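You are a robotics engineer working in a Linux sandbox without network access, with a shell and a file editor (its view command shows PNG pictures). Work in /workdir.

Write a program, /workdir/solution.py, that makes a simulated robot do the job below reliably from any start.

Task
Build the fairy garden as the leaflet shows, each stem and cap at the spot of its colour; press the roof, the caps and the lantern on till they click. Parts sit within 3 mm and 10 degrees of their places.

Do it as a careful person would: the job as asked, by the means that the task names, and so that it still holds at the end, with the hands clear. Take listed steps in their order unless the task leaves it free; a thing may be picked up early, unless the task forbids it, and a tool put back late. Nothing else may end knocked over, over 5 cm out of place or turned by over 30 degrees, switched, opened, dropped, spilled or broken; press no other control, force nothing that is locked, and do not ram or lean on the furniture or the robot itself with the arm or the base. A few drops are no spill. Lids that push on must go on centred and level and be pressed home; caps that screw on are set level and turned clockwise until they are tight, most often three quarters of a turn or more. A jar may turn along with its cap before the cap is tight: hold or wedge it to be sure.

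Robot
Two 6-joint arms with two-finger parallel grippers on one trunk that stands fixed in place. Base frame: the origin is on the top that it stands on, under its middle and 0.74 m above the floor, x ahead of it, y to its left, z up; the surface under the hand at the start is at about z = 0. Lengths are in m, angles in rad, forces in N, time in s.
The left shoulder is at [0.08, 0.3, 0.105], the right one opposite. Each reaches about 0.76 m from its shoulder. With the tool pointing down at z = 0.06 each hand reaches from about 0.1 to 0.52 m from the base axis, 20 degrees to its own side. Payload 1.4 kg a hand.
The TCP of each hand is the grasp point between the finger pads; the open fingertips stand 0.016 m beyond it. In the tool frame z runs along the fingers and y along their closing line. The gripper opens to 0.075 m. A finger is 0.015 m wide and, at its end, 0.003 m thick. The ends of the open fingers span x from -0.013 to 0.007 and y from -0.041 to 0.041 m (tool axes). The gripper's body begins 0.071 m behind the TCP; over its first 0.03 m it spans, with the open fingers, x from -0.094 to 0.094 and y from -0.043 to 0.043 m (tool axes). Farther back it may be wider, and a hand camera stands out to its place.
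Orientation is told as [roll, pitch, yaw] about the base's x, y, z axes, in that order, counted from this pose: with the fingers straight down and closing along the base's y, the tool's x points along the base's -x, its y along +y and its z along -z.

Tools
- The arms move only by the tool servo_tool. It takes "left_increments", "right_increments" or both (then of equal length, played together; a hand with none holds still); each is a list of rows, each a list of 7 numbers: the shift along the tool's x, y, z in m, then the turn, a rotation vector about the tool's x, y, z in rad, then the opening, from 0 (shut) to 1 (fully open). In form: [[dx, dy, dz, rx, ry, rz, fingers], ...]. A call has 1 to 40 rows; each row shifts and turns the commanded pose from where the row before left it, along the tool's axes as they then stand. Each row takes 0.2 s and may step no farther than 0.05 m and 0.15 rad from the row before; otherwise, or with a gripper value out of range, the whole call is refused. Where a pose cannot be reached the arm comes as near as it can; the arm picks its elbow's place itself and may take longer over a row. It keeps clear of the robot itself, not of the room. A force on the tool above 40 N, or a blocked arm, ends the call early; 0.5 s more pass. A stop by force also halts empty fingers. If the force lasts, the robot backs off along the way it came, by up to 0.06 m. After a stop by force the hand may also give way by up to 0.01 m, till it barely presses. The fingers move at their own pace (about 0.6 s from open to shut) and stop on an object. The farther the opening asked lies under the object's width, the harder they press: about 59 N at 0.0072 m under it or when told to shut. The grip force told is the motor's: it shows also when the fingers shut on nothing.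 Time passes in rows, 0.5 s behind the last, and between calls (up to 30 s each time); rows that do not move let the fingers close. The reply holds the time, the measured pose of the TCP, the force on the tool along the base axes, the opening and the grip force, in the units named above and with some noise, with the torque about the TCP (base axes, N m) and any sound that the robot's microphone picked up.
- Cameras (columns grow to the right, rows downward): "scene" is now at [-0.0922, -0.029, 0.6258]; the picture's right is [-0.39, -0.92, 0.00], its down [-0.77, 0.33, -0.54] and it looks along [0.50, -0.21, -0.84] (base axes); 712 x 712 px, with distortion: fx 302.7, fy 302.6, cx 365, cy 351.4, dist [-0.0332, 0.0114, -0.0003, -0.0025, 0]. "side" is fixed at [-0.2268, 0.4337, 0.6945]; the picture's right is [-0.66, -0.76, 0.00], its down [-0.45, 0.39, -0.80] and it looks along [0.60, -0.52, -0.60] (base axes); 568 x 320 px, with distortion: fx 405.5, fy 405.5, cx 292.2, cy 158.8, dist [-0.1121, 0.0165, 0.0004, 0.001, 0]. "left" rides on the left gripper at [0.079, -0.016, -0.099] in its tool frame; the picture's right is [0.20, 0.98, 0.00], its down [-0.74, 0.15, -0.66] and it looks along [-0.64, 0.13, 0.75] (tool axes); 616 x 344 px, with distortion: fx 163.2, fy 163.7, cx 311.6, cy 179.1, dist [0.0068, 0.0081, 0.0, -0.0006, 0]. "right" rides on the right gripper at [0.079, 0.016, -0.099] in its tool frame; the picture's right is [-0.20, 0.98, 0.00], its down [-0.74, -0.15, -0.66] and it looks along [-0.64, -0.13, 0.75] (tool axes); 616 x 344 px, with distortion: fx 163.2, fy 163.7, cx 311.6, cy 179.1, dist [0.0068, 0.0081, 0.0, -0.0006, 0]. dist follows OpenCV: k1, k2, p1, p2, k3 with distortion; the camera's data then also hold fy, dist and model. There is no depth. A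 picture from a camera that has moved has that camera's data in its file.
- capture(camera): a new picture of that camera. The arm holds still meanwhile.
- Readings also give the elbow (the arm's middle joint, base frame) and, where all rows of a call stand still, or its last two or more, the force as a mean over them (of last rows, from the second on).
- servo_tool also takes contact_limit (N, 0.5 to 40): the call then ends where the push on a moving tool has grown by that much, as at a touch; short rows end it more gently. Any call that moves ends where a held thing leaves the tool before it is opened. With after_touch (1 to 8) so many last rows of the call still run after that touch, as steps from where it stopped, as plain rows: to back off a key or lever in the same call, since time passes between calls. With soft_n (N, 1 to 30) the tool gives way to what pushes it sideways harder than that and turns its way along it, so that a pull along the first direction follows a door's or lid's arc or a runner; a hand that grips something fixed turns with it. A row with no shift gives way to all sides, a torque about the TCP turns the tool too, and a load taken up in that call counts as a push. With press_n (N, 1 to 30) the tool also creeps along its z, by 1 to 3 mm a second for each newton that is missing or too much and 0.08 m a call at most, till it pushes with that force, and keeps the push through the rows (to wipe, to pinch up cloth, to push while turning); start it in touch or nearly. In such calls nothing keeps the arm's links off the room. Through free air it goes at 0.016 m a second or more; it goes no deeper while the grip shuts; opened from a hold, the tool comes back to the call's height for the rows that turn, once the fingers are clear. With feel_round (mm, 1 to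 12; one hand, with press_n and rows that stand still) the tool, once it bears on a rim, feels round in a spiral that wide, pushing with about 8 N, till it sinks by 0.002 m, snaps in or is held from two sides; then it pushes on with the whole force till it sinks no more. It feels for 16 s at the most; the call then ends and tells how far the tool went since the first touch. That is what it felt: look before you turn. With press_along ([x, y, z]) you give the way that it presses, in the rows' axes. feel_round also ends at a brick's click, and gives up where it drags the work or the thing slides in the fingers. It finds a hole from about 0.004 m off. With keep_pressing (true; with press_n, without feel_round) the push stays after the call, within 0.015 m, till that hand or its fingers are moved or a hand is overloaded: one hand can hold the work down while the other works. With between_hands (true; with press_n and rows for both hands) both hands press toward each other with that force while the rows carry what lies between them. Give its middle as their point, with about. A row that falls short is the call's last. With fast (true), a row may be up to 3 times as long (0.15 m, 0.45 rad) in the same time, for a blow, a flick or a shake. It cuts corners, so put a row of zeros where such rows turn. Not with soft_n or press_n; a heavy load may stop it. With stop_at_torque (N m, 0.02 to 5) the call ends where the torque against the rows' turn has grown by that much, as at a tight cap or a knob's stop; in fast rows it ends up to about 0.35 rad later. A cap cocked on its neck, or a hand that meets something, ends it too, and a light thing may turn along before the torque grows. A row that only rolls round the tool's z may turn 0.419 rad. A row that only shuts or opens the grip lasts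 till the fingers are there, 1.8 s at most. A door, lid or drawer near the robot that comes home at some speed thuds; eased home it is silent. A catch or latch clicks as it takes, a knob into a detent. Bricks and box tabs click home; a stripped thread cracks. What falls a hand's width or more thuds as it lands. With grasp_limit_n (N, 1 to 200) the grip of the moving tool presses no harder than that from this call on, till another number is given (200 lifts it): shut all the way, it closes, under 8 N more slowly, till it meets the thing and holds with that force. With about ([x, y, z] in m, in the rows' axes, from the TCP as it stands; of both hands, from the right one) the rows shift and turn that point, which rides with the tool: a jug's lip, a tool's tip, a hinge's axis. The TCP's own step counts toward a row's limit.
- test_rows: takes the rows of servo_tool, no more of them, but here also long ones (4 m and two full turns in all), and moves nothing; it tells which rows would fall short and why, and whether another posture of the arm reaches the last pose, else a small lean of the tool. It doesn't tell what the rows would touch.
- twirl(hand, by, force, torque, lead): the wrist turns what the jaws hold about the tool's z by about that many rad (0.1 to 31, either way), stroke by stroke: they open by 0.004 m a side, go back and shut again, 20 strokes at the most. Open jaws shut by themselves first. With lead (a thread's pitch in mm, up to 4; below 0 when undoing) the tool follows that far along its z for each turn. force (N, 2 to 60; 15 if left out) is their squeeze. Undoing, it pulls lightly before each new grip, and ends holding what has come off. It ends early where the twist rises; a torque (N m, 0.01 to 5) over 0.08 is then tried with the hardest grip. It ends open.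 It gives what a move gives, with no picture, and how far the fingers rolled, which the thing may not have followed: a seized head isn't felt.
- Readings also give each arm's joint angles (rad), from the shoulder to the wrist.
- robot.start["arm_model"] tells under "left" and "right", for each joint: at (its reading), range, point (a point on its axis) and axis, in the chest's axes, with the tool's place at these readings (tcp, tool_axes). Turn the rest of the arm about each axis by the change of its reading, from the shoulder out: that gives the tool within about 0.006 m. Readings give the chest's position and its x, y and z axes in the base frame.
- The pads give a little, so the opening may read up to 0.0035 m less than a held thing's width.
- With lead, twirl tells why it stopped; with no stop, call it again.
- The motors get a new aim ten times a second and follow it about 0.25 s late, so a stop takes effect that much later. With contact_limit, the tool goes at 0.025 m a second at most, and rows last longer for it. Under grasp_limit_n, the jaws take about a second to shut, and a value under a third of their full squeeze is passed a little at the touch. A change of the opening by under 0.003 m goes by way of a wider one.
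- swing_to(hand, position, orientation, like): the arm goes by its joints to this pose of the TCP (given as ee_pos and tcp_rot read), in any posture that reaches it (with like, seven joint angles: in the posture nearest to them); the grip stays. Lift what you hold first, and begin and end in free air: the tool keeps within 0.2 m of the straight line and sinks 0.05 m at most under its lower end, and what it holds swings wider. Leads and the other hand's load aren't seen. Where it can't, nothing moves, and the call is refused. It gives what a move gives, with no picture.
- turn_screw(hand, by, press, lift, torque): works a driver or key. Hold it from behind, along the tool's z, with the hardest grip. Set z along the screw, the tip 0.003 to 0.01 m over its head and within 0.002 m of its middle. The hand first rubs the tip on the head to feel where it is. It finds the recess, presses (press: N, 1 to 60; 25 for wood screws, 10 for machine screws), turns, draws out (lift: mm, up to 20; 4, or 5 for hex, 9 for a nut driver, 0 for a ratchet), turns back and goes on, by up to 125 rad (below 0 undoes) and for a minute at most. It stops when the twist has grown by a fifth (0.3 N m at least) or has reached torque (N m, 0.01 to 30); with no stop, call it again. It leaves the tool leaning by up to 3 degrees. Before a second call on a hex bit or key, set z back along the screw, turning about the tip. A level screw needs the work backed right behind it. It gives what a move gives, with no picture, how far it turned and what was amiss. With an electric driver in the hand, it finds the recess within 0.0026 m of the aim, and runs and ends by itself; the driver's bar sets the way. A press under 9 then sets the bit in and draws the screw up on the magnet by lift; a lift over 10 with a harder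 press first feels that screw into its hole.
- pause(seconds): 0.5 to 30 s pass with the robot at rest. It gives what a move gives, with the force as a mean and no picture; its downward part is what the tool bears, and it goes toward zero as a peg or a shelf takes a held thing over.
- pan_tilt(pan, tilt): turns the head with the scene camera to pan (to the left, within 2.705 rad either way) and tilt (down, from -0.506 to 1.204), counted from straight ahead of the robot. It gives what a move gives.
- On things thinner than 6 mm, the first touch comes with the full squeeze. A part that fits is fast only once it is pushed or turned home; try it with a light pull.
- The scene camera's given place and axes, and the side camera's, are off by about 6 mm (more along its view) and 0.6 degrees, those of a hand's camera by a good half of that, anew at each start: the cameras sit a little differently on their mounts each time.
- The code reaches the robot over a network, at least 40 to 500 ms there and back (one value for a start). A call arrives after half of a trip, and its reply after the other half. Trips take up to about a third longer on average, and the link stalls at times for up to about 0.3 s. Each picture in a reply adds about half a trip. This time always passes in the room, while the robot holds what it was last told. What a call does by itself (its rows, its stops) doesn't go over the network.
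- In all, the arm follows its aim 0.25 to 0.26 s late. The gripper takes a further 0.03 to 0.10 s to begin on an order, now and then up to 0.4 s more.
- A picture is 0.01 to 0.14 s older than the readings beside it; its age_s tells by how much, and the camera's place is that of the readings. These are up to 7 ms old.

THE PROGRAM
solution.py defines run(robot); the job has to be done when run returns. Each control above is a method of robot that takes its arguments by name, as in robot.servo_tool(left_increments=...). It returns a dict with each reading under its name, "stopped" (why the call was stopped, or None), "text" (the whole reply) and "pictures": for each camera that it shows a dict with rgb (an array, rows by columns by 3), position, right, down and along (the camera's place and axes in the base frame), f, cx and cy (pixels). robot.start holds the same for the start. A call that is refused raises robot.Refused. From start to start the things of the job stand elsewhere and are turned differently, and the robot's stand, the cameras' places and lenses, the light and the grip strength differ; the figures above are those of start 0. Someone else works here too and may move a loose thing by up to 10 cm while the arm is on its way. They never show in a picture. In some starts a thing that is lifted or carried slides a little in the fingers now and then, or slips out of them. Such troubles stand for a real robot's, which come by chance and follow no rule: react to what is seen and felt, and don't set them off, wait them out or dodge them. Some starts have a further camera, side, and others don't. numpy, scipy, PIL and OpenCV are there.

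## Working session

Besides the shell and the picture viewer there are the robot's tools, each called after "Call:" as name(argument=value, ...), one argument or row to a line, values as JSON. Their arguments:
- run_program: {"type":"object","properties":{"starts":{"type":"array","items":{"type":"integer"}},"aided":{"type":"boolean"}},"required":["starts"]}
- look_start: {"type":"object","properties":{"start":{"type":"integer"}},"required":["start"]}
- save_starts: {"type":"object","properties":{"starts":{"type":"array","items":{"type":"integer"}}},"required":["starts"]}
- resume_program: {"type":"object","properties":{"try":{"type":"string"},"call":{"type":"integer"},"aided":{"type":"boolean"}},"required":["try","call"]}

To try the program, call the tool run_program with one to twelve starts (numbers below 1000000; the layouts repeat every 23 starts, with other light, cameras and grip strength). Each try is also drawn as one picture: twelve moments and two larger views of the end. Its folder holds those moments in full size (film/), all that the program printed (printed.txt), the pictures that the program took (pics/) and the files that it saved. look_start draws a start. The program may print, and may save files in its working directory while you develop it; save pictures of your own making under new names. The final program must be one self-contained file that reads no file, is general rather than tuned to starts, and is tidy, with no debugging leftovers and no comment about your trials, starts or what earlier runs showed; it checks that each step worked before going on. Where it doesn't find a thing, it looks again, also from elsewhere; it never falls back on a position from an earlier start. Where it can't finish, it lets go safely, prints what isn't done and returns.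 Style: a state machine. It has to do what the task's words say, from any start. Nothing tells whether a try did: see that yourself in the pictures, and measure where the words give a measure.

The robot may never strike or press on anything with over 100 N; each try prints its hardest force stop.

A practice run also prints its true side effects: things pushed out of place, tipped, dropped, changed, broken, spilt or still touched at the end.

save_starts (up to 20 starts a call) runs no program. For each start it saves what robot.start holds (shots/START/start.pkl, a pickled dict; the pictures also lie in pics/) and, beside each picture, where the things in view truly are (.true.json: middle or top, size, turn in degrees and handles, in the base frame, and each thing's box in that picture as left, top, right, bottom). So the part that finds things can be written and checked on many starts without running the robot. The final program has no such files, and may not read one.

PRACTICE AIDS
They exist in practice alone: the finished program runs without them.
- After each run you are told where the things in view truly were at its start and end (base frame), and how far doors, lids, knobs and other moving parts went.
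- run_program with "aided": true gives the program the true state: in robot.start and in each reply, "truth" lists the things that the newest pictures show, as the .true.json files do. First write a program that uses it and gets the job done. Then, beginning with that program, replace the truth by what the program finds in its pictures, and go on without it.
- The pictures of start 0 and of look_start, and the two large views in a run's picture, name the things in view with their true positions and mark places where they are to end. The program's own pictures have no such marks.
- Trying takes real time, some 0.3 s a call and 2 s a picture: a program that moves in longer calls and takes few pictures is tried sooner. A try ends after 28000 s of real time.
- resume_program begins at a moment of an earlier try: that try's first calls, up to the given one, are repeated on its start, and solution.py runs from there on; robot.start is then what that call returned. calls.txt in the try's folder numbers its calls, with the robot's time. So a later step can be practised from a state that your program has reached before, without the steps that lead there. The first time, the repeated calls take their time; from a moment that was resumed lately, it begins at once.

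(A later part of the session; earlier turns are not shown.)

```bash
cd /workdir && cat src/30_view.py src/32_paints.py src/34_shape.py
```

```text
# ---------------------------------------------------------------- pictures

FAR = 9.0
DAYLIGHT = np.array([0.85, 0.0, 0.0, 0.15])
CONTRAST = np.array([[0.4, 0.4, 0.4], [1.0, -1.0, 0.0], [0.6, 0.6, -1.2]], np.float32).T


class View:
    """A picture, scaled so that the table is white, with its lens and pose."""

    grids = {}

    def __init__(self, picture, white=None):
        self.rgb = np.asarray(picture["rgb"], np.float32) / 255
        self.focal = np.array([picture["f"], picture.get("fy", picture["f"])])
        self.centre = np.array([picture["cx"], picture["cy"]])
        self.dist = np.array(picture.get("dist", np.zeros(5)), float)
        axes = np.array([picture["right"], picture["down"], picture["along"]]).T
        self.told = pose(Rotation.from_matrix(axes).as_matrix(), picture["position"])
        self.pose = self.told
        self.size = np.array(self.rgb.shape[1::-1])
        self.free = np.ones(self.rgb.shape[:2], np.float32)
        self.depth = np.full(self.rgb.shape[:2], FAR, np.float32)
        lens = (*self.focal, *self.centre, *self.dist)
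        if lens not in self.grids:
            self.grids[lens] = np.float32(self.rays(np.indices(self.size).T))
        self.grid = self.grids[lens]
        self.white = self.table_colour(white)
        self.rgb /= self.white

    def table_colour(self, fallback):
        x, y = np.mgrid[0.0:0.5:0.008, -0.5:0.3:0.008].reshape(2, -1)
        points = apply(inverse(self.pose), np.c_[x, y, 0 * x])
        pixels = self.pixels(points)
        pixels = pixels[self.inside(pixels) & (points[:, 2] > 0.03)].astype(int)
        colours = self.rgb[pixels[:, 1], pixels[:, 0]]
        colours = colours[(colours.min(1) > 0.76 * colours.max(1)) & (colours.min(1) > 0.32)]
        if len(colours) < 40:
            return np.percentile(self.rgb, 80, axis=(0, 1)).astype(np.float32) if fallback is None else fallback
        level = colours.mean(1, keepdims=True)
        return (np.median(colours / level, axis=0) * np.percentile(level, 70)).astype(np.float32)

    def pixels(self, points):
        """Pixels of points given in the camera's frame."""
        depth = np.maximum(points[..., 2], 1e-3)
        x, y = points[..., 0] / depth, points[..., 1] / depth
        k1, k2, p1, p2, k3 = self.dist
        r2 = np.minimum(x * x + y * y, 6.0)
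        x, y = np.clip(x, -8, 8), np.clip(y, -8, 8)
        radial = 1 + r2 * (k1 + r2 * (k2 + r2 * k3))
        return np.stack([x * radial + 2 * p1 * x * y + p2 * (r2 + 2 * x * x),
                         y * radial + p1 * (r2 + 2 * y * y) + 2 * p2 * x * y], -1) * self.focal + self.centre

    def project(self, points):
        return self.pixels(apply(inverse(self.pose), points))

    def rays(self, pixels):
        """Directions, in the camera's frame and with unit depth, in which pixels look."""
        pixels = np.asarray(pixels, float)
        rays = np.concatenate([(pixels - self.centre) / self.focal, np.ones(pixels.shape[:-1] + (1,))], -1)
        for _ in range(12):
            rays[..., :2] += 0.7 * (pixels - self.pixels(rays)) / self.focal
        return rays

    def inside(self, pixels, border=0):
        return ((pixels >= border) & (pixels <= self.size - 1 - border)).all(-1)


def sample(image, pixels, border=cv2.BORDER_CONSTANT):
    pixels = np.asarray(pixels, np.float32)
    values = cv2.remap(image, pixels.reshape(len(pixels), -1, 2), None, cv2.INTER_LINEAR, borderMode=border)
    return values.reshape(pixels.shape[:-1] + image.shape[2:])


def blur(image, sigma):
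    return cv2.GaussianBlur(image, (0, 0), sigma)


def motion(view, points, origin, axes):
    """Pixel motion of camera-frame points for a shift along, and a turn about, each of the axes."""
    pixels = view.pixels(points)
    lens = np.stack([(view.pixels(points + d * 1e-5) - pixels) / 1e-5 for d in np.eye(3)], -1)
    turns = np.stack([np.cross(axis, points - origin) for axis in axes.T], -1)
    return np.concatenate([lens @ axes, lens @ turns], -1)


def fit_edges(view, T, edges, spread, reaches, free):
    """Moves a model (pose T in the camera's frame) onto the colour steps along its edges.

    edges: points, their directions, the colour mix that rises across each, and the outline that it
    belongs to (an outline may look a little swollen as a whole).
    Returns the pose, its covariance, and the numbers of matched and of visible points.
    """
    first = T
    swell = np.eye(edges[3].max() + 1)[edges[3]]
    prior = np.eye(6 + swell.shape[1]) / 0.25 ** 2
    prior[:6, :6] = np.linalg.inv(spread)
    result = T, spread, 0, 0
    for reach in reaches:
        points = apply(T, edges[0])
        pixels = view.pixels(points)
        along = view.pixels(points + edges[1] @ T[:3, :3].T * 1e-4) - pixels
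        across = unit(along[:, ::-1] * [-1, 1])
        offsets = np.arange(-reach - 2.5, reach + 2.6, 0.5)
        lines = pixels[:, None] + across[:, None] * offsets[:, None]
        shown = (points[:, 2] > 0.02) & (sample(free, lines).min(1) > 0.99)
        if shown.sum() < 12:
            return T, spread, 0, shown.sum()
        points, across = points[shown], across[shown]
        profile = np.einsum("nkc,nc->nk", sample(view.rgb, lines[shown]), edges[2][shown])
        slope = ndimage.gaussian_filter1d(profile, 1.6, axis=1, order=1, mode="nearest")[:, 3:-3]
        best = slope[:, 1:-1].argmax(1) + 1
        left, peak, right = (slope[np.arange(len(best)), best + k] for k in (-1, 0, 1))
        gap = offsets[3:][best] + 0.25 * (left - right) / np.minimum(left + right - 2 * peak, -1e-6)
        trust = (peak >= np.maximum(left, right)) * np.clip((peak - 0.005) / 0.01, 0, 1)
        gap = np.where(trust > 0, gap, 0)
        J = np.einsum("nc,nck->nk", across, motion(view, points, T[:3, 3], T[:3, :3]))
        J = np.c_[J, swell[shown]]
        drift, change = np.r_[between(first, T), swell[0] * 0], np.zeros(len(prior))
        for scale in np.geomspace(reach / 1.5, max(0.3, reach / 8), 8):
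            weight = trust / (1 + ((gap - J @ change) / scale) ** 2) ** 2 / 0.5 ** 2
            information = J.T @ (J * weight[:, None]) + prior
            change = np.linalg.solve(information, J.T @ (weight * gap) - prior @ drift)
        T = T @ step(change[:6])
        matched = (trust > 0.2) & (abs(gap - J @ change) < 0.7)
        result = T, np.linalg.inv(information)[:6, :6], matched.sum(), shown.sum()
    return result



# Colours as they look beside the table, which counts as (1, 1, 1).
PAINTS = {
    "cream": (1.0, 0.97, 0.86), "cream inside": (0.57, 0.54, 0.45), "pink": (0.96, 0.78, 0.8),
    "pink inside": (0.51, 0.39, 0.38), "clay": (0.83, 0.48, 0.27), "clay inside": (0.4, 0.19, 0.08),
    "frame": (0.45, 0.34, 0.24), "pane": (0.74, 0.63, 0.3), "brass": (0.68, 0.53, 0.18), "stone": (0.57, 0.57, 0.58),
    "teal": (0.23, 0.57, 0.59), "white": (1.02, 1.04, 1.1), "flame": (1.03, 0.88, 0.6), "iron": (0.28, 0.29, 0.32),
    "bark": (0.45, 0.32, 0.22), "sawn": (0.96, 0.84, 0.66), "wood": (0.62, 0.46, 0.34), "rail": (0.5, 0.37, 0.27),
    "red": (0.89, 0.35, 0.34), "purple": (0.63, 0.46, 0.9), "yellow": (1.09, 0.92, 0.32), "blue": (0.33, 0.56, 0.9),
    "hole": (0.2, 0.18, 0.15), "finger": (0.33, 0.33, 0.35)}


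# ---------------------------------------------------------------- shapes

def lathe(profile, sides=24, start=0.0):
    """Faces of a turned body; its profile (radius, height, paint) runs outwards, up and inwards."""
    ring, faces = circle(sides, start), []
    for (r0, z0, _), (r1, z1, paint) in zip(profile, profile[1:]):
        cuts = np.linspace((r0, z0), (r1, z1), int(np.hypot(r1 - r0, z1 - z0) / 14) + 2)
        loops = [np.c_[ring * r, np.full(sides, z)] for r, z in cuts]
        for low, high in zip(loops, loops[1:]):
            faces += [(np.array([low[i - 1], low[i], high[i], high[i - 1]]), paint) for i in range(sides)]
    return faces


def slab(xs, bottoms, tops, front, back, paint):
    """Faces of a flat piece between two curves over x, which reaches from y = front to y = back."""
    xs, bottoms, tops = np.broadcast_arrays(xs, bottoms, tops)
    cuts = [np.array([(x, front, low), (x, back, low), (x, back, high), (x, front, high)], float)
            for x, low, high in zip(xs, bottoms, tops)]
    faces = [np.array([a[i - 1], a[i], b[i], b[i - 1]]) for a, b in zip(cuts, cuts[1:]) for i in range(4)]
    return [(face, paint) for face in faces + [cuts[0][::-1], cuts[-1]]]


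def boss(profile, radius, height, degrees):
    """A small turned body that stands out of a wall, so many degrees round from the front."""
    T = flat(0, 0, np.radians(degrees)) @ pose(rot([np.pi / 2, 0, 0]), (0, -radius, height))
    return [(apply(T, corners), paint) for corners, paint in lathe(profile, 12)]


class Shape:
    """A body made of painted four-cornered faces."""

    def __init__(self, faces, trim=()):
        corners, paints = zip(*faces, *trim)
        self.corners = np.array(corners) * MM
        self.colours = np.array([PAINTS[paint] for paint in paints], np.float32)
        self.centres = self.corners.mean(1)
        cross = np.cross(self.corners[:, 2] - self.corners[:, 0], self.corners[:, 3] - self.corners[:, 1])
        self.areas, self.normals = norm(cross) / 2, unit(cross * 1e6)
        self.lead = np.repeat([0.0, 0.01], [len(faces), len(trim)])


class Drawing:
    """How a shape would look in a view: colour, cover, normal and depth within a window."""

    def __init__(self, view, shape, T, margin, fine=3):
        self.cover = None
        C = inverse(view.pose) @ T
        centres, normals = apply(C, shape.centres), shape.normals @ C[:3, :3].T
        facing = (centres * normals).sum(1)
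        shown = np.flatnonzero((facing < -1e-6) & (centres[:, 2] > 0.02))
        if len(shown) == 0:
            return
        shown = shown[np.argsort(shape.lead[shown] - norm(centres[shown]))]
        corners = apply(C, shape.corners[shown])
        pixels = view.pixels(corners)
        low = np.maximum(pixels.min((0, 1)) - margin, 0).astype(int)
        high = np.minimum(pixels.max((0, 1)) + margin + 2, view.size).astype(int)
        if (high - low <= margin + 3).any():
            return
        self.window = np.s_[low[1]:high[1], low[0]:high[0]]
        faces = np.zeros((high - low)[::-1] * fine, np.uint16)
        for number, face in enumerate((((pixels - low + 0.5) * fine - 0.5) * 16).round().astype(np.int32), 1):
            cv2.fillConvexPoly(faces, face, number, 8, 4)
        table = np.zeros((2, len(shown) + 1, 4), np.float32)
        table[0, 1:, :3], table[1, 1:, :3], table[:, 1:, 3] = shape.colours[shown], shape.normals[shown] @ T[:3, :3].T, 1
        colour, normal = (cv2.resize(column.take(faces, 0), high - low, interpolation=cv2.INTER_AREA) for column in table)
        self.colour, self.normal, self.cover = colour[..., :3], normal[..., :3], colour[..., 3]
        face = faces[fine // 2::fine, fine // 2::fine].astype(int) - 1
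        slant = np.minimum((normals[shown][face] * view.grid[self.window]).sum(2), -1e-6)
        depth = np.clip(facing[shown][face] / slant, corners[..., 2].min(1)[face], corners[..., 2].max(1)[face])
        self.depth = np.where(face >= 0, depth, FAR).astype(np.float32)


def fill(image, known, sigma):
    """A smoothed image in which what is known spreads over the rest."""
    both = np.dstack([image * known[..., None], known])
    both = blur(both, sigma) + 0.003 * cv2.blur(both, (25, 25)) + 1e-6 * both.mean((0, 1))
    return both[..., :-1] / (both[..., -1:] + 1e-12)


def compare(view, shape, T, slack):
    """Sets a drawing of the shape against the picture, allowing for an offset of `slack` pixels.

    Returns the normal equations for a better pose, and the misfit with and without the shape.
    """
    drawing = Drawing(view, shape, T, 6 + 2 * slack)
    if drawing.cover is None or (drawing.depth < FAR).sum() < 12:
        return np.zeros((6, 6)), np.zeros(6), 0.0, 0.0
    seen = view.rgb[drawing.window]
    colour, normal, cover = (blur(layer, 0.7) for layer in (drawing.colour, drawing.normal, drawing.cover))
    depth = fill(drawing.depth[..., None], np.float32(drawing.depth < FAR), 0.8)
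    free = cv2.erode(np.float32(view.depth[drawing.window] > depth[..., 0]), np.ones((3, 3)))
    away = cv2.distanceTransform(np.uint8(drawing.cover < 0.5), cv2.DIST_L2, 3)
    behind = fill(seen, np.clip(away - 1.4 - slack, 0, 1) * free, 1.5)
    weight = free * (away < 3 + 1.5 * slack)
    own = seen - (1 - cover[..., None]) * behind

    # Light: a level that depends on the way a face turns, and a slowly changing shade.
    terms = np.dstack([np.ones_like(cover), normal / (cover[..., None] + 1e-4)])
    power, product = (colour ** 2).sum(2), (colour * own).sum(2)
    stray = ((own - colour * (product / (power + 1e-4))[..., None]) ** 2).sum(2)
    trust = weight * cover ** 2 / (1 + stray / 0.08 ** 2)
    flat_terms = terms.reshape(-1, 4)
    firm = 0.02 * (trust * power).sum() + 0.01
    light = np.linalg.solve(flat_terms.T @ (flat_terms * (trust * power).reshape(-1, 1)) + firm * np.eye(4),
                            flat_terms.T @ (trust * product).ravel() + firm * DAYLIGHT)
    level = np.clip(terms @ np.float32(light), 0.35, 1.5)
    firm = 0.15 * (trust * power).sum() / (trust.sum() + 1e-3) + 1e-4
    shade = (blur(trust * level * product, 3 + 2 * slack) + firm) / (blur(trust * level ** 2 * power, 3 + 2 * slack) + firm)
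    colour, shade = colour * level[..., None], np.clip(shade, 0.7, 1.3)[..., None]

    slopes = [shade * np.gradient(colour, axis=axis) - behind * np.gradient(cover, axis=axis)[..., None] for axis in (1, 0)]
    layers = [layer @ CONTRAST for layer in (own - shade * colour, seen - behind, *slopes)]
    gap, plain, *slopes = (blur(layer * free[..., None], 0.7 * slack) for layer in layers) if slack else layers
    misfit, without = (gap ** 2).sum(2), (plain ** 2).sum(2)
    usual = np.median(misfit[weight > 0]) + 0.015 ** 2 if weight.any() else 1.0
    slopes = np.stack(slopes, -1)[weight > 0]
    steep = (slopes ** 2).sum((1, 2))
    scale = usual + steep * (0.4 + 0.5 * slack) ** 2
    root = np.sqrt(1 / (1 + misfit[weight > 0] / scale / 3) / scale / 12)[:, None]
    C = inverse(view.pose) @ T
    flow = motion(view, (view.grid[drawing.window] * depth)[weight > 0].astype(float), C[:3, 3], C[:3, :3])
    J = (-(slopes * root[..., None]) @ flow).reshape(-1, 6)
    cost = [(weight * np.log1p(each / 0.06 ** 2)).sum() for each in (misfit, without)]
    return J.T @ J, J.T @ (gap[weight > 0] * root).ravel(), *cost


def fit_shape(views, shape, T, spread, slacks=(2, 1, 0, 0), centre=None):
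    """The pose near T that fits the views best, held to `centre` by the covariance `spread` (own axes).

    Returns the pose, the share of the pictures' contrast there that the shape explains, and the covariance.
    """
    centre = T if centre is None else centre
    prior = np.linalg.inv(spread)
    for slack in slacks:
        H, g, misfit, without = (sum(terms) for terms in zip(*(compare(view, shape, T, slack) for view in views)))
        covariance = np.linalg.inv(H + prior)
        T = T @ step(covariance @ (1.2 * g - prior @ between(centre, T)))
    return T, (without - misfit) / (without + 10), covariance


def sigmas(*six):
    """Covariance of a pose from three deviations in millimetres and three in degrees."""
    return np.diag((np.array(six) * np.repeat([MM, np.pi / 180], 3) + 1e-6) ** 2)
```

```bash
cd /workdir && cat src/36_kit.py src/40_findboard.py src/50_arm.py
```

```text
# ---------------------------------------------------------------- the kit

BORE = [(0, 0, None), (3.6, 0, "hole")]


def painted(paint, *profile):
    return [(radius, height, paint) for radius, height in profile]


def peg(foot, length=7):
    return painted("brass", (3, foot + length - 1), (2, foot + length), (0, foot + length))


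def windows(radius, height, *degrees):
    profile = [(6, 0, None), (6, 0.8, "frame"), (4.7, 0.8, "frame"), (0, 0.8, "pane")]
    return [face for angle in degrees for face in boss(profile, radius, height, angle)]


def door_shape():
    across, up = circle(20)[10::-1].T * 11.9
    return Shape(slab(across, 0, 27 + up, -2.3, 2.3, "teal"), boss([(1.9, 0, None), (0, 0.6, "brass")], 2.3, 21, 0))


def tea_light_shape():
    return Shape(lathe(painted("white", (0, 0), (16, 0), (17, 1), (17, 15), (16, 16), (2, 16))
                       + painted("flame", (3.7, 22.5), (2, 29), (0, 33))))


def lower_storey_shape():
    wall = lathe(painted("cream", (22.1, 0), (25.5, 0), (27.8, 8), (27.6, 20), (27.3, 28), (25.8, 46), (22.1, 46))
                 + painted("cream inside", (22.1, 28), (22.1, 20), (22.1, 0)), 32)
    middles = np.array([corners.mean(0) for corners, _ in wall])
    doorway = (middles[:, 1] < 0) & (np.hypot(middles[:, 0], np.maximum(middles[:, 2] - 17, 0)) < 9.5)
    return Shape([face for face, gap in zip(wall, doorway) if not gap], windows(26.8, 28, -70, 70))


def upper_storey_shape():
    return Shape(lathe(painted("pink inside", (17, 0), (20.5, 0), (21, 7))
                       + painted("pink", (25.7, 7), (23.8, 22), (23.3, 37), (17, 37))
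                       + painted("pink inside", (17, 0)), 32), windows(23.4, 24, 0, 120, 240))


def roof_shape():
    return Shape(lathe(painted("cream", (0, 0), (16.4, 0), (16.4, 8))
                       + painted("red", (38, 8), (41.2, 13), (39.8, 17), (35.3, 24), (29, 30), (20, 34.7), (9.2, 39.3))
                       + painted("stone", (9.2, 56), (3, 56)) + peg(56, 8), 32))


def chimney_pot_shape():
    return Shape(lathe(BORE + painted("clay", (8.3, 0), (8.3, 3), (7.4, 4), (7, 15), (8.3, 16), (8.3, 20), (5.5, 20))
                       + painted("clay inside", (5.5, 12), (0, 12)), 16))


def stem_shape(top, colour):
    return Shape(lathe(BORE + painted("cream", (9.3, 0), (11, 4), (7.3, 14), (7.2, top - 5.6))
                       + painted(colour, (7.2, top - 2.2)) + painted("cream", (6.8, top), (3, top)) + peg(top), 16))


def lamp_post_shape():
    return Shape(lathe(BORE + painted("iron", (11.3, 0), (11.3, 2.7), (6.9, 9.5), (5.5, 16), (5.3, 54), (6.7, 56),
                                      (6.7, 58), (3, 58)) + peg(58), 16))


def cap_shape(radius, colour):
    dome = circle(20)[:6] * (radius, 0.75 * radius) + (0, 8)
    return Shape(lathe(BORE + painted(colour, (radius - 1, 0), (radius, 1), *dome)))


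def lantern_shape():
    body = lathe(BORE + painted("iron", (9.8, 0), (9.8, 3), (9.4, 3)) + painted("pane", (9.4, 16))
                 + painted("iron", (11.2, 16), (11.2, 18), (1.3, 26.4), (0, 26.4)), 6)
    bar = slab([8.8, 10.2], 3, 16, -0.5, 0.5, "iron")
    return Shape(body + [(apply(flat(0, 0, np.radians(angle)), corners), paint)
                         for angle in range(30, 360, 60) for corners, paint in bar])


def stump_shape():
    return Shape(lathe(BORE + painted("bark", (14.9, 0), (13.2, 6.5), (12.7, 20), (11.9, 20)) + painted("sawn", (0, 20))))


def bridge_shape():
    def arch(x):
        return 19.9 - 7.8 * (x / 28) ** 2

    x = np.linspace(-27.8, 27.8, 11)
    deck = slab(x, arch(x) - 1.8, arch(x), -10, 10, "wood")
    feet = slab([-28, -18], 0, 11, -10, 10, "stone") + slab([18, 28], 0, 11, -10, 10, "stone")
    rails = []
    for y in (-9.1, 9.1):
        rails += slab(x, arch(x) + 9.2, arch(x) + 10.8, y - 0.8, y + 0.8, "rail")
        for post in range(-26, 27, 13):
            rails += slab([post - 0.8, post + 0.8], arch(post), arch(post) + 9.2, y - 0.8, y + 0.8, "rail")
    return Shape(deck + feet, rails)


def fence_shape():
    faces = []
    for x in np.arange(-2, 3) * 9.45:
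        faces += slab([x - 2.8, x, x + 2.8], 0, [28.3, 31.2, 28.3], -2.3, 2.3, "white")
    for x in np.arange(-2, 2) * 9.45:
        faces += slab([x + 2.8, x + 6.65], 0, 8, -2.3, 2.3, "white") + slab([x + 2.8, x + 6.65], 19, 22, -1, 1, "white")
    return Shape(faces)


# Sections of a finger, from root to tip: z, least and most x, and the inner and outer face's y.
FINGER = np.array([(-68, -90, 8, 3, 22), (-53, -60, 8, 2, 21.5), (-38, -46, 7.5, 1, 14.8), (-15, -32, 7, 0, 5.8),
                   (0, -20, 6.5, 0, 3.6), (13, -8, 6, 0, 1.8), (15.5, -4.5, 4.5, 0, 1.3)])


def finger_faces(opening, sections=FINGER):
    faces = []
    for side in (-1, 1):
        cuts = [np.array([(x, side * (opening / 2 / MM + y), z) for x, y in
                          ((back, inner), (front, inner), (front, outer), (back, outer))])[::side]
                for z, back, front, inner, outer in sections]
        faces += [(np.array([a[i - 1], a[i], b[i], b[i - 1]]), "finger") for a, b in zip(cuts, cuts[1:]) for i in range(4)]
    return faces

def plan_view(view, frame, xs, ys, z, image):
    """An image of the view, redrawn on the grid xs (rows) by ys (columns) of a level plane in a frame."""
    grid = np.stack(np.broadcast_arrays(xs[:, None], ys[None], z), -1)
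    points = apply(inverse(view.pose) @ frame, grid)
    return sample(image, np.where(points[..., 2:] > 0.02, view.pixels(points), -9))


def lawn_share(rgb):
    red, green, blue = cv2.split(rgb)
    return np.clip((green - np.maximum(red, blue)) / (green + 0.05) * 8 - 0.5, 0, 1)


def search_board(view, guess, reach, turns):
    """The board's pose on the table near a guess, by its pattern of green, and how well that fits."""
    cell, rim = 2.0, 14
    half = ((BOARD_HALF + rim) / cell).astype(int)
    lawn = np.zeros(2 * half + 1, np.float32)
    for i, (outline, _) in enumerate(board_outlines()):
        cv2.fillPoly(lawn, [((outline / cell + half)[:, ::-1] * 16).astype(np.int32)], float(i == 0), shift=4)
    lawn = np.where(lawn > 0.5, 0.5, -1.0).astype(np.float32)
    pad = int(reach / MM / cell)
    xs, ys = (np.arange(-n - pad, n + pad + 1) * cell * MM for n in half)
    image = np.dstack([(2 * lawn_share(view.rgb) - 1) * view.free, view.free])
    best = (-np.inf, guess, 0.0)
    for turn in turns:
        frame = guess @ flat(0, 0, turn)
        green, shown = cv2.split(plan_view(view, frame, xs, ys, LAWN * MM, image))
        scores = cv2.matchTemplate(green, lawn, cv2.TM_CCORR)
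        i, j = np.unravel_index(scores.argmax(), scores.shape)
        if scores[i, j] > best[0]:
            most = (shown[i:i + len(lawn), j:j + lawn.shape[1]] * abs(lawn)).sum()
            best = scores[i, j], frame @ shift((i - pad) * cell * MM, (j - pad) * cell * MM), scores[i, j] / (most + 50)
    return best[1:]


# ---------------------------------------------------------------- moving a soft arm

FULL_OPENING = 0.075


class Arm:
    """Drives one arm by joint angles, making up for the friction in its joints."""

    DRAG = np.array([0.006, 0.017, 0.012, 0.010, 0.014, 0.014])
    STICK = np.array([0.009, 0.022, 0.020, 0.018, 0.019, 0.018])
    DROOP = np.array([0.0, 0.004, 0.002, 0.0, 0.0, 0.0])
    PLAY = 0.0015

    def __init__(self, robot, side):
        self.robot, self.side = robot, side
        self.chain = Chain(side, robot.start["arm_model"][side]["range"])
        self.q, self.lag = None, np.zeros(6)
        self.read(robot.start)
        self.aim = None
        self.grip = FULL_OPENING
        view = View(robot.start["pictures"][side])
        self.white = view.white
        self.chain.mount = inverse(self.chain.forward(self.q)) @ view.told
        self.hand = inverse(self.chain.mount)

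    def read(self, reply):
        """Takes in a reply; the joint angles are sharpened by the finer reading of the tool's pose."""
        q = np.delete(reply[self.side + "_joint angles"], 2)
        told = tool_pose(reply[self.side + "_ee_pos"], *reply[self.side + "_tcp_rot"])
        T = self.chain.forward(q)
        weights = np.array([6, 6, 6, 1, 1, 1])
        gap = np.r_[told[:3, 3] - T[:3, 3], rotvec(told[:3, :3] @ T[:3, :3].T)] * weights
        J = self.chain.jacobian(q) * weights[:, None]
        self.moved_to(q + np.linalg.solve(J.T @ J + np.eye(6), J.T @ gap))
        self.opening = reply[self.side + "_opening"]
        self.force = np.array(reply[self.side + "_contact_force"])
        self.reply = reply

    def moved_to(self, q):
        if self.q is not None:
            self.lag = np.clip(self.lag + (q - self.q) / self.PLAY, -1, 1)
        self.q = q

    def tool(self, q=None):
        """Where the fingers truly are, now or at the joint angles q."""
        return (self.chain.camera(self.q, self.lag) if q is None else self.chain.camera(q)) @ self.hand

    def solve(self, T):
        """Joint angles that truly bring the fingers to T, or None."""
        q = self.chain.backward(T)
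        for _ in range(3):
            if q is not None:
                q = self.chain.backward(T @ inverse(self.tool(q)) @ self.chain.forward(q))
        return q

    def anchor(self):
        """Gives the arm a known aim where it stands, since rows count from the last aim."""
        q = np.clip(self.q - self.DROOP, self.chain.low + 0.03, self.chain.high - 0.03)
        T = self.chain.forward(q)
        angles = Rotation.from_matrix(T[:3, :3] @ TOOL_DOWN).as_euler("xyz")
        self.read(self.robot.swing_to(hand=self.side, position=T[:3, 3].tolist(), orientation=angles.tolist(),
                                      like=np.insert(q, 2, 0).tolist()))
        self.aim = T

    def send(self, aims, **options):
        """Plays joint aims, one a row. Returns why it stopped early, or None."""
        if self.aim is None:
            self.anchor()
        rows = []
        for q in aims:
            T = self.chain.forward(np.clip(q - self.DROOP, self.chain.low + 0.01, self.chain.high - 0.01))
            whole = between(self.aim, T)
            for left in range(int(max(norm(whole[:3]) / 0.049, norm(whole[3:]) / 0.148)) + 1, 0, -1):
                row = between(self.aim, T) / left
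                rows.append(row.tolist() + [float(np.clip(self.grip / FULL_OPENING, 0, 1))])
                self.aim = self.aim @ step(row)
            self.aim = T
        for first in range(0, len(rows), 40):
            self.read(self.robot.servo_tool(**{self.side + "_increments": rows[first:first + 40]}, **options))
            if self.reply["stopped"] or "out of reach" in self.reply["text"]:
                self.aim = None
                return self.reply["stopped"] or "out of reach"
        return None

    def follow(self, path, **options):
        """Runs through joint angles, each joint's aim leading it by its friction."""
        aims, last, lead = [], self.q, np.zeros(6)
        for q in path:
            lead = np.clip(lead + (q - last) / 0.004, -1, 1)
            aims.append(q + lead * self.DRAG)
            last = q
        if len(path) > 3:
            self.moved_to(path[-3])
        return self.send(aims + [aims[-1], aims[-1], last], **options)

    def line(self, T, pace=0.02, start=None):
        """Joint angles along the straight way to T, or None where the arm can't follow it."""
        first = self.tool() if start is None else start
        whole = between(first, T)
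        count = int(max(norm(whole[:3]) / pace, norm(whole[3:]) / 0.12)) + 1
        path = [self.solve(first @ step(whole * (i + 1) / count)) for i in range(count)]
        return None if any(q is None or self.chain.margin(q) < 0.02 for q in path) else path

    def sweep(self, goal, start=None):
        """Joint angles along the straight way in joint space."""
        start = self.q if start is None else start
        tools = self.chain.forward(np.linspace(start, goal, 9))
        steps = np.array([between(a, b) for a, b in zip(tools, tools[1:])])
        count = int(8 * max(norm(steps[:, :3]).max() / 0.04, norm(steps[:, 3:]).max() / 0.13)) + 1
        return list(np.linspace(start, goal, count + 1)[1:])

    def settle(self, T, tolerance, point=(0.0, 0.0, 0.0), rounds=8, depth=1.0):
        """Nudges the joints by short pulses until a point of the tool is where T puts it."""
        extra = np.zeros((2, 6))
        weights = np.r_[1, 1, depth, [0.035] * 3]
        for turn in range(rounds + 1):
            now = self.tool()
            gap = np.r_[apply(T, point) - apply(now, point), rotvec(T[:3, :3] @ now[:3, :3].T)] * weights
            if norm(gap) < tolerance or turn == rounds:
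                break
            J = self.chain.jacobian(self.q, point) * weights[:, None]
            used, wanted = [], np.zeros(6)
            while len(used) < 6 and norm(gap - J @ wanted) > 0.5 * tolerance:
                trials = [used + [j] for j in range(6) if j not in used]
                fits = [np.linalg.lstsq(J[:, trial], gap, rcond=None)[0] for trial in trials]
                best = np.argmin([norm(gap - J[:, trial] @ fit) for trial, fit in zip(trials, fits)])
                used = trials[best]
                wanted[used] = fits[best]
            way = np.sign(wanted)
            wanted += abs(way) * (way - self.lag) * self.PLAY
            index = (way > 0).astype(int), np.arange(6)
            before = self.q
            size = abs(wanted)
            pulse = before + way * (np.minimum(self.STICK + 1.2 * size, self.STICK + 0.002 + size) + extra[index])
            if self.send([pulse, pulse, before + wanted]):
                return False
            extra[index] += np.clip(0.6 * (size - way * (self.q - before)), -0.004, 0.004)
        return norm(gap) < tolerance

    def set_grip(self, opening, **options):
        self.grip = opening
        return self.send([self.q, self.q], **options)

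    def picture(self):
        view = View(self.robot.capture(camera=self.side)["pictures"][self.side], self.white)
        self.white = view.white
        self.moved_to(self.chain.backward(view.told @ inverse(self.chain.mount)))
        view.pose = self.chain.camera(self.q, self.lag)
        return view
```

```bash
cd /workdir && cat dev/orbit.py dev/u.py dev/prep.py dev/v1.py dev/probe.py && cat dev/tab.txt | head -30
```

```text
import pickle,time
def run(robot):
    log=[];R=Arm(robot,'right');L=Arm(robot,'left')
    B=flat(.331,-.288,np.radians(-106));st={'B':B}
    cap=robot.capture
    class Rb:
        def __getattr__(s,n): return getattr(robot,n)
        def capture(s,camera):
            r=cap(camera=camera);st['pic']=r['pictures'][camera];st['truth']=r.get('truth')
            return r
    R.robot=L.robot=Rb();S={R:[],L:[]};Bs={R:B,L:B}
    def look(a,tag,cal=False):
        v=a.picture()
        if cal:
            B1,sc=search_board(v,Bs[a],.03,np.radians([-4,-2,0,2,4]))
            T,C,n,m=fit_edges(v,inverse(v.pose)@B1,BOARD_EDGES,np.diag(np.r_[[.01]*3,[.05]*3]**2),(8,4,2,2),v.free)
            S[a].append((a.q,a.lag,inverse(T),0));a.chain.calibrate(S[a],B);B2=a.chain.camera(a.q,a.lag)@T;Bs[a]=flat(*B2[:2,3],yaw_of(B2))
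            a.hand=inverse(a.chain.mount@step(a.chain.errors[21:]))
        log.append(dict(tag=tag,side=a.side,pic=st['pic'],q=a.q,lag=a.lag,qR=R.q,lagR=R.lag,opening=R.opening,ownopening=a.opening,B=Bs[a],cam=a.chain.camera(a.q,a.lag),tool=R.tool(),truth=st['truth'],hand=a.hand))
    def ok(a,T):
        q=a.solve(T);return q is not None and a.chain.margin(q)>.03
    def go(a,T):
        if not ok(a,T): print('unreachable',a.side,T[:3,3].round(3));return False
        s=a.follow(a.sweep(a.solve(T)))
        if s: print('stop',s)
        return True
    def line(T,pace=.02):
        p=R.line(T,pace)
        if p is None: print('no line');return go(R,T)
        s=R.follow(p)
        if s: print('stop',s)
    for x,y,z,r,p,w in[(0,.02,.15,0,0,0),(.1,.03,.12,.2,-.3,.7),(.08,.0,.11,-.2,.1,-.7),(-.08,.04,.13,.25,-.4,-.5),(-.1,0,.11,-.2,.15,.9),(0,.07,.1,-.25,-.3,.2),(0,-.03,.09,0,0,0)]:
        go(R,tool_pose(apply(B,[x,y,z]),r,p,w));look(R,'cal',True)
    B9=flat(.323,-.2914,np.arctan2(-.9573,-.289))
    T=[('tea',.086,-.152,.021,.034,.033,None),('lower',.291,-.085,.036,.055,.046,0),('upper',.369,-.084,.031,.051,.037,0),('pot',.492,-.094,.02,.017,.02,None),('door',.224,-.003,.040,.024,.039,.087),('fence',.264,.001,.034,.044,.031,.087),
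       ('tall',.391,-.481,.047,.022,.059,None),('medium',.392,-.527,.033,.018,.045,None),('short',.25,-.484,.03,.022,.031,None),('post',.466,-.485,.05,.023,.065,None),('stump',.518,-.607,.02,.03,.02,None),('bridge',.156,-.477,.024,.02,.031,-1.257),('roof',.432,.003,.058,.02,.064,None),
       ('purple',.3198,-.4981,.019,.042,.023,None),('yellow',.2718,-.5534,.019,.038,.021,None),('blue',.2295,-.631,.019,.034,.02,None),('lantern',.316,-.633,.019,.022,.022,None)]
    z=unit(np.array([.3,-1,0]));x=np.cross(z,UP);Lt=pose(np.c_[x,np.cross(z,x),z],[.30,-.10,.19])
    L.grip=0;away=shift(.06,.3,.06)@flat(0,0,1.0)@shift(-.06,-.3)@Lt;go(L,tool_pose([.35,.29,.27],0,-.9,0));go(L,away)
    P=apply(Lt,[.062,-.014,-.035]);hub=tool_pose([.27,-.3,.15],0,-.3,0)
    for n,cx,cy,gz,w,h,yaw in T:
        new=n in('purple','yellow','blue','lantern')
        c=apply(Bs[R]@inverse(B9 if new else B),[cx,cy,0]);z0=.005 if n in('door','fence') else 0
        az=np.arctan2(c[1]+.3,c[0]-.06);r=norm(c[:2]-[.06,-.3]);pitch=-.7 if r>.52 else -.45 if n in('blue','lantern') else -.35 if r>.43 else -.15 if r>.36 else 0
        if yaw is None: yaw=az
        if n in('fence','door','lower','upper'): pitch=0
        G=tool_pose([c[0],c[1],gz],0,pitch,yaw);op=min(.075,w+.016);R.grip=op
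        up=shift(c[0],c[1],.125)@pose(rot(np.array([np.sin(az),-np.cos(az),0])*(.15 if pitch==0 and r>.36 else 0)))@tool_pose([0,0,0],0,pitch,yaw)
        if not go(R,up): continue
        look(R,'above '+n);line(shift(0,0,.035)@G);R.settle(shift(0,0,.035)@G,.002,rounds=2);look(R,'near '+n)
        line(G,.008);R.settle(G,.001,rounds=4);look(R,'at '+n);R.set_grip(0,grasp_limit_n=25);look(R,'held '+n)
        print(n,R.opening)
        G=R.tool();held=inverse(G)@shift(c[0],c[1],z0)
        line(shift(0,0,.035)@G);line(up);go(R,hub)
        if new or n in('fence','stump'):
            go(L,Lt)
            for dz,pp,w2 in((0,-.35+pitch*.5,1.4),(.012,-1.05+pitch*.8,1.4)):
                Q=tool_pose([0,0,0],0,pp,w2);Q=shift(*(P+[0,0,dz]-apply(Q@held,[0,0,h/2])))@Q
                if go(R,Q): look(L,'show '+n)
            go(R,hub);go(L,away)
        spot=apply(Bs[R],[.056,.010,.020]);D=flat(*spot[:2],-yaw,.0203)@inverse(held)
        go(R,shift(0,0,.07)@D);line(shift(0,0,.012)@D);look(R,'over '+n);line(D,.003);look(R,'down '+n);R.set_grip(op);line(shift(0,0,.07)@D);R.grip=.075
        mid=spot+[0,0,h/2];big=max(0,w-.03)*.8
        for yw,pt,dist in((-1.8,-.1,.15+h*.5),(-1.1,-.6,.12),(-.5,-.6,.115),(0,-1.0,.105),(.5,-.6,.115),(1.1,-.6,.12),(1.8,-.1,.15+h*.5),(0,.1,.145+h*.5)):
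            Q=tool_pose([0,0,0],0,pt,yw);b=.2 if pt<-.5 else .3;Q=shift(*(mid-apply(Q,np.array([.079,.016,-.099])+(dist+big)*np.array([-np.sin(b),-.1,np.cos(b)]))))@Q
            Q[2,3]=max(Q[2,3],.062 if pt>-.9 else .085)
            if go(R,Q): look(R,'orbit '+n)
        R.grip=op;go(R,shift(0,0,.08)@D);line(shift(0,0,.02)@D);line(D,.006);R.settle(D,.001,rounds=3);R.set_grip(0);line(shift(0,0,.08)@D);go(R,hub)
        go(R,up);line(shift(0,0,.035)@G);line(shift(0,0,.012)@G)
        if z0: R.settle(shift(0,0,.012)@G,.001)
        line(G,.004);R.set_grip(op);line(shift(0,0,.035)@G);line(up);go(R,hub)
        pickle.dump(log,open('log.pkl','wb'))
import pickle,cv2,numpy as np,json,glob
from scipy.spatial.transform import Rotation as Rot
np.set_printoptions(precision=4,suppress=True,linewidth=170)
def start(s): return pickle.load(open(f'/workdir/shots/{s}/start.pkl','rb'))
def truth(s):
    seen={}
    for f in glob.glob(f'/workdir/shots/{s}/pics/*.true.json'):
        for t in json.load(open(f))['things']: seen[(t['name'],tuple(t['centre']))]=t
    return list(seen.values())
def K(p): return np.array([[p['f'],0,p['cx']],[0,p['fy'],p['cy']],[0,0,1]])
def RR(p): return np.array([p['right'],p['down'],p['along']]).T
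def ray(p,uv):
    x=cv2.undistortPoints(np.array([[uv]],float),K(p),np.array(p['dist']))[0,0]
    d=RR(p)@np.r_[x,1]; return d/np.linalg.norm(d)
def tri(obs):
    A=np.zeros((3,3));b=np.zeros(3)
    for p,uv in obs:
        d=ray(p,uv);M=np.eye(3)-np.outer(d,d);A+=M;b+=M@p['position']
    return np.linalg.solve(A,b)
def onz(p,uv,z):
    d=ray(p,uv); return p['position']+d*(z-p['position'][2])/d[2]
def grid(ims,n):
    ims=list(ims)
    h=max(i.shape[0] for i in ims);w=max(i.shape[1] for i in ims)
    ims=[cv2.copyMakeBorder(np.ascontiguousarray(i),0,h-i.shape[0],0,w-i.shape[1],0) for i in ims]
    while len(ims)%n: ims.append(ims[0]*0)
    return np.vstack([np.hstack(ims[i:i+n]) for i in range(0,len(ims),n)])
def save(im,name='a'): cv2.imwrite(f'/workdir/dev/{name}.png',np.clip(im,0,255).astype('u1')[...,::-1])
def last(n=1): return sorted(glob.glob('/workdir/runs/*'),key=lambda s:int(s.split('/')[-1].split('_')[0]))[-n]
# registers every orbit/over/down picture to the board -> dev/orb<S>.pkl
from u import *
from sol import *
import sys
def handmask(v):
    g=v.rgb; dark=((g.max(2)<.62)&(g.max(2)-g.min(2)<.09)).astype('u1')
    dark=cv2.morphologyEx(dark,cv2.MORPH_OPEN,np.ones((3,3)))
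    n,l=cv2.connectedComponents(dark);m=(l==l[300,310]).astype('u1')
    return 1-cv2.dilate(m,np.ones((7,7))).astype('f4')
if __name__=='__main__':
  for s in(19,42,65):
    log=pickle.load(open(f'../runs/010_start{s}/log.pkl','rb'));rs=[]
    for e in log:
        e.pop('truth')
        if e['tag'].split()[0] in('orbit','over','down','cal'):
            v=View(e['pic']);v.pose=e['cam'];v.free=handmask(v)
            B1,sc=search_board(v,e['B'],.02,np.radians([-1,0,1]))
            T,C,n,m=fit_edges(v,inverse(v.pose)@B1,BOARD_EDGES,np.diag(np.r_[[.004]*3,[.02]*3]**2),(6,4,2,2),v.free)
            e['inboard']=inverse(T);e['match']=(n,m);rs.append(np.r_[between(inverse(e['B'])@e['cam'],inverse(T))*1000,n,m])
    rs=np.array(rs);print(s,rs.mean(0),rs.std(0),rs.min(0))
    pickle.dump(log,open(f'orb{s}.pkl','wb'))
from u import *
from sol import *
import sys
log=pickle.load(open('orb19.pkl','rb'))
H=dict(tea=33,lower=46,upper=37,pot=20,door=39,fence=31,tall=59,medium=45,short=31,post=65,stump=20,bridge=31,roof=64,purple=23,yellow=21,blue=20,lantern=25)
W=dict(tea=50,lower=85,upper=75,pot=36,door=55,fence=62,tall=72,medium=58,short=46,post=78,stump=46,bridge=75,roof=110,purple=55,yellow=50,blue=45,lantern=40)
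def look_at(v,P,width,n=220):
    c=apply(inverse(v.pose),P);z=unit(c);up=v.pose[2,:3];x=unit(np.cross(z,up));y=np.cross(z,x)
    g=(np.arange(n)-n/2+.5)/n*width
    pts=c+g[None,:,None]*x+g[:,None,None]*y
    return cv2.remap(v.rgb,v.pixels(pts).astype('f4'),None,cv2.INTER_CUBIC)*190
if __name__=='__main__':
  ims=[]
  for n in sys.argv[1:]:
    for e in log:
        if e['tag']=='orbit '+n:
            v=View(e['pic']);v.pose=e['inboard'];ims.append(look_at(v,[.056,.010,.02+H[n]/2000],W[n]/1000))
  save(grid(ims,8))
import pickle
def run(robot):
    R=Arm(robot,'right');L=Arm(robot,'left')
    L.follow(L.sweep(L.solve(tool_pose([.37,.29,.2],0,-.5,0))));L.follow(L.sweep(L.solve(tool_pose([.2,.5,.2],0,-.4,.96))))
    R.follow(R.sweep(R.solve(tool_pose([.28,-.3,.15],0,0,0))))
    rng=np.random.default_rng(int(abs(robot.start['right_contact_force'][0])*1000+robot.start['pictures']['scene']['f']*10));out=[]
    while len(out)<330:
        p=[rng.uniform(.04,.28),rng.uniform(-.48,.12),rng.choice([.02,.045,.08,.13])]
        if min(np.hypot(p[0]-.06,p[1]+.3),np.hypot(p[0],p[1]))>.2: continue
        T=tool_pose(p,0,rng.uniform(-.6,.7),rng.uniform(-3.14,3.14));q=R.chain.backward(T)
        if q is None or R.chain.margin(q)<.03: continue
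        rows=[];A=R.aim
        for k in np.linspace(0,1,7)[1:]:
            N=R.chain.forward(R.q+(q-R.q)*k);rows.append(between(A,N).tolist()+[.6]);A=N
        r=robot.test_rows(right_increments=rows);out.append((q,r['text']))
        if len(out)==1: print({k:v for k,v in r.items() if k!='text'})
    pickle.dump(out,open('log.pkl','wb'))
0 [0.3982, 0.2926, 0.1132] [0.3978, -0.2938, 0.1219] [-0.405, 0.997] [-0.0001, -0.0, 0.105] {'scene': ((712, 712), 302.7, 'radial'), 'right': ((344, 616), 163.2, 'radial'), 'left': ((344, 616), 163.2, 'radial'), 'side': ((320, 568), 405.5, 'radial')}
1 [0.3994, 0.2935, 0.1128] [0.1571, -0.5377, 0.1219] [-0.506, 0.848] [-0.0001, -0.0002, 0.105] {'scene': ((712, 712), 290.4, 'radial'), 'right': ((344, 616), 163.2, 'radial'), 'left': ((344, 616), 163.2, 'radial'), 'side': ((320, 568), 401.3, 'radial')}
2 [0.3975, 0.2934, 0.1182] [0.159, -0.5386, 0.1252] [-0.541, 0.942] [-0.0, -0.0001, 0.105] {'scene': ((712, 712), 323.6, 'radial'), 'right': ((344, 616), 163.2, 'radial'), 'left': ((344, 616), 163.2, 'radial'), 'side': ((320, 568), 405.5, 'radial')}
3 [0.3946, 0.2938, 0.1142] [0.399, -0.2945, 0.1214] [-0.264, 1.143] [0.0, 0.0, 0.1049] {'scene': ((712, 712), 286.3, 'radial'), 'right': ((344, 616), 163.2, 'radial'), 'left': ((344, 616), 163.2, 'radial'), 'side': ((320, 568), 340.7, 'radial')}
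4 [0.3975, 0.293, 0.1127] [0.158, -0.5383, 0.1219] [-0.496, 1.011] [0.0, -0.0001, 0.1048] {'scene': ((712, 712), 293.7, 'radial'), 'right': ((344, 616), 163.2, 'radial'), 'left': ((344, 616), 163.2, 'radial'), 'side': ((320, 568), 405.5, 'radial')}
5 [0.3977, 0.2937, 0.1073] [0.3983, -0.2935, 0.1215] [-0.403, 0.967] [-0.0, -0.0001, 0.1051] {'scene': ((712, 712), 340.2, 'radial'), 'right': ((344, 616), 163.2, 'radial'), 'left': ((344, 616), 163.2, 'radial'), 'side': ((320, 568), 398.5, 'radial')}
6 [0.3982, 0.2933, 0.1123] [0.3992, -0.2936, 0.1214] [-0.197, 1.107] [0.0, 0.0, 0.1052] {'scene': ((712, 712), 344.7, 'radial'), 'right': ((344, 616), 163.2, 'radial'), 'left': ((344, 616), 163.2, 'radial'), 'side': ((320, 568), 405.5, 'radial')}
7 [0.398, 0.2932, 0.1133] [0.1861, -0.6289, 0.1166] [-0.457, 1.061] [0.0, 0.0001, 0.105] {'scene': ((712, 712), 375.7, 'radial'), 'right': ((344, 616), 163.2, 'radial'), 'left': ((344, 616), 163.2, 'radial'), 'side': ((320, 568), 398.5, 'radial')}
8 [0.3979, 0.2933, 0.1125] [0.1573, -0.5376, 0.1221] [-0.408, 1.096] [-0.0, 0.0001, 0.1053] {'scene': ((712, 712), 344.8, 'radial'), 'right': ((344, 616), 163.2, 'radial'), 'left': ((344, 616), 163.2, 'radial'), 'side': ((320, 568), 383.0, 'radial')}
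9 [0.398, 0.2933, 0.1129] [0.3989, -0.2935, 0.1218] [-0.56, 0.84] [0.0, 0.0, 0.1049] {'scene': ((712, 712), 312.9, 'radial'), 'right': ((344, 616), 163.2, 'radial'), 'left': ((344, 616), 163.2, 'radial'), 'side': ((320, 568), 405.5, 'radial')}
10 [0.3975, 0.2938, 0.1155] [0.1574, -0.5382, 0.1226] [-0.483, 0.887] [0.0001, -0.0001, 0.1048] {'scene': ((712, 712), 344.2, 'radial'), 'right': ((344, 616), 163.2, 'radial'), 'left': ((344, 616), 163.2, 'radial'), 'side': ((320, 568), 405.5, 'radial')}
11 [0.3976, 0.2935, 0.1047] [0.1858, -0.6265, 0.1174] [-0.504, 0.937] [0.0001, -0.0001, 0.1049] {'scene': ((712, 712), 357.2, 'radial'), 'right': ((344, 616), 163.2, 'radial'), 'left': ((344, 616), 163.2, 'radial'), 'side': ((320, 568), 384.3, 'radial')}
12 [0.3973, 0.2934, 0.1122] [0.1575, -0.5378, 0.1219] [-0.469, 1.07] [-0.0001, 0.0, 0.1049] {'scene': ((712, 712), 335.7, 'radial'), 'right': ((344, 616), 163.2, 'radial'), 'left': ((344, 616), 163.2, 'radial'), 'side': ((320, 568), 399.4, 'radial')}
13 [0.3976, 0.2931, 0.1131] [0.399, -0.293, 0.1213] [-0.569, 0.963] [-0.0001, -0.0001, 0.1049] {'scene': ((712, 712), 384.8, 'radial'), 'right': ((344, 616), 163.2, 'radial'), 'left': ((344, 616), 163.2, 'radial'), 'side': ((320, 568), 405.5, 'radial')}
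14 [0.398, 0.2942, 0.1141] [0.3978, -0.2937, 0.1225] [-0.41, 0.993] [0.0001, 0.0001, 0.105] {'scene': ((712, 712), 377.6, 'radial'), 'right': ((344, 616), 163.2, 'radial'), 'left': ((344, 616), 163.2, 'radial'), 'side': ((320, 568), 405.5, 'radial')}
15 [0.3981, 0.2935, 0.113] [0.1577, -0.5383, 0.1218] [-0.555, 1.054] [-0.0, 0.0, 0.105] {'scene': ((712, 712), 302.9, 'radial'), 'right': ((344, 616), 163.2, 'radial'), 'left': ((344, 616), 163.2, 'radial'), 'side': ((320, 568), 405.5, 'radial')}
16 [0.3979, 0.2936, 0.1137] [0.1571, -0.538, 0.1222] [-0.375, 1.056] [-0.0, 0.0002, 0.1051] {'scene': ((712, 712), 278.0, 'radial'), 'right': ((344, 616), 163.2, 'radial'), 'left': ((344, 616), 163.2, 'radial'), 'side': ((320, 568), 381.2, 'radial')}
17 [0.3974, 0.293, 0.113] [0.3989, -0.294, 0.1216] [-0.71, 0.808] [0.0001, -0.0, 0.1048] {'scene': ((712, 712), 286.6, 'radial'), 'right': ((344, 616), 163.2, 'radial'), 'left': ((344, 616), 163.2, 'radial'), 'side': ((320, 568), 405.5, 'radial')}
18 [0.3984, 0.2929, 0.1127] [0.3985, -0.2942, 0.1209] [-0.532, 0.887] [0.0001, 0.0, 0.1049] {'scene': ((712, 712), 332.6, 'radial'), 'right': ((344, 616), 163.2, 'radial'), 'left': ((344, 616), 163.2, 'radial'), 'side': ((320, 568), 405.5, 'radial')}
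19 [0.398, 0.294, 0.1129] [0.158, -0.5376, 0.1216] [-0.447, 0.972] [-0.0002, -0.0, 0.105] {'scene': ((712, 712), 371.6, 'radial'), 'right': ((344, 616), 163.2, 'radial'), 'left': ((344, 616), 163.2, 'radial'), 'side': ((320, 568), 405.5, 'radial')}
20 [0.3974, 0.2942, 0.1117] [0.1575, -0.5389, 0.1216] [-0.508, 1.026] [-0.0, 0.0, 0.1049] {'scene': ((712, 712), 350.4, 'radial'), 'right': ((344, 616), 163.2, 'radial'), 'left': ((344, 616), 163.2, 'radial'), 'side': ((320, 568), 405.5, 'radial')}
21 [0.3973, 0.294, 0.1137] [0.3972, -0.293, 0.1214] [-0.325, 0.904] [-0.0, -0.0, 0.1051] {'scene': ((712, 712), 389.0, 'radial'), 'right': ((344, 616), 163.2, 'radial'), 'left': ((344, 616), 163.2, 'radial'), 'side': ((320, 568), 405.5, 'radial')}
22 [0.3995, 0.2944, 0.1132] [0.1568, -0.5378, 0.1218] [-0.466, 0.986] [0.0001, -0.0, 0.105] {'scene': ((712, 712), 306.3, 'radial'), 'right': ((344, 616), 163.2, 'radial'), 'left': ((344, 616), 163.2, 'radial'), 'side': ((320, 568), 405.5, 'radial')}
garden base
    (0, (0.327, -0.189, 0.015), -78.0, [0.28, 0.18, 0.03], {})
    (1, (0.259, -0.284, 0.015), -91.0, [0.28, 0.18, 0.03], {})
    (2, (0.293, -0.344, 0.015), -86.0, [0.28, 0.18, 0.03], {})
    (3, (0.307, -0.083, 0.015), -83.0, [0.28, 0.18, 0.03], {})
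    (4, (0.347, -0.288, 0.015), -91.0, [0.28, 0.18, 0.03], {})
    (5, (0.346, -0.195, 0.015), -79.0, [0.28, 0.18, 0.03], {})
```

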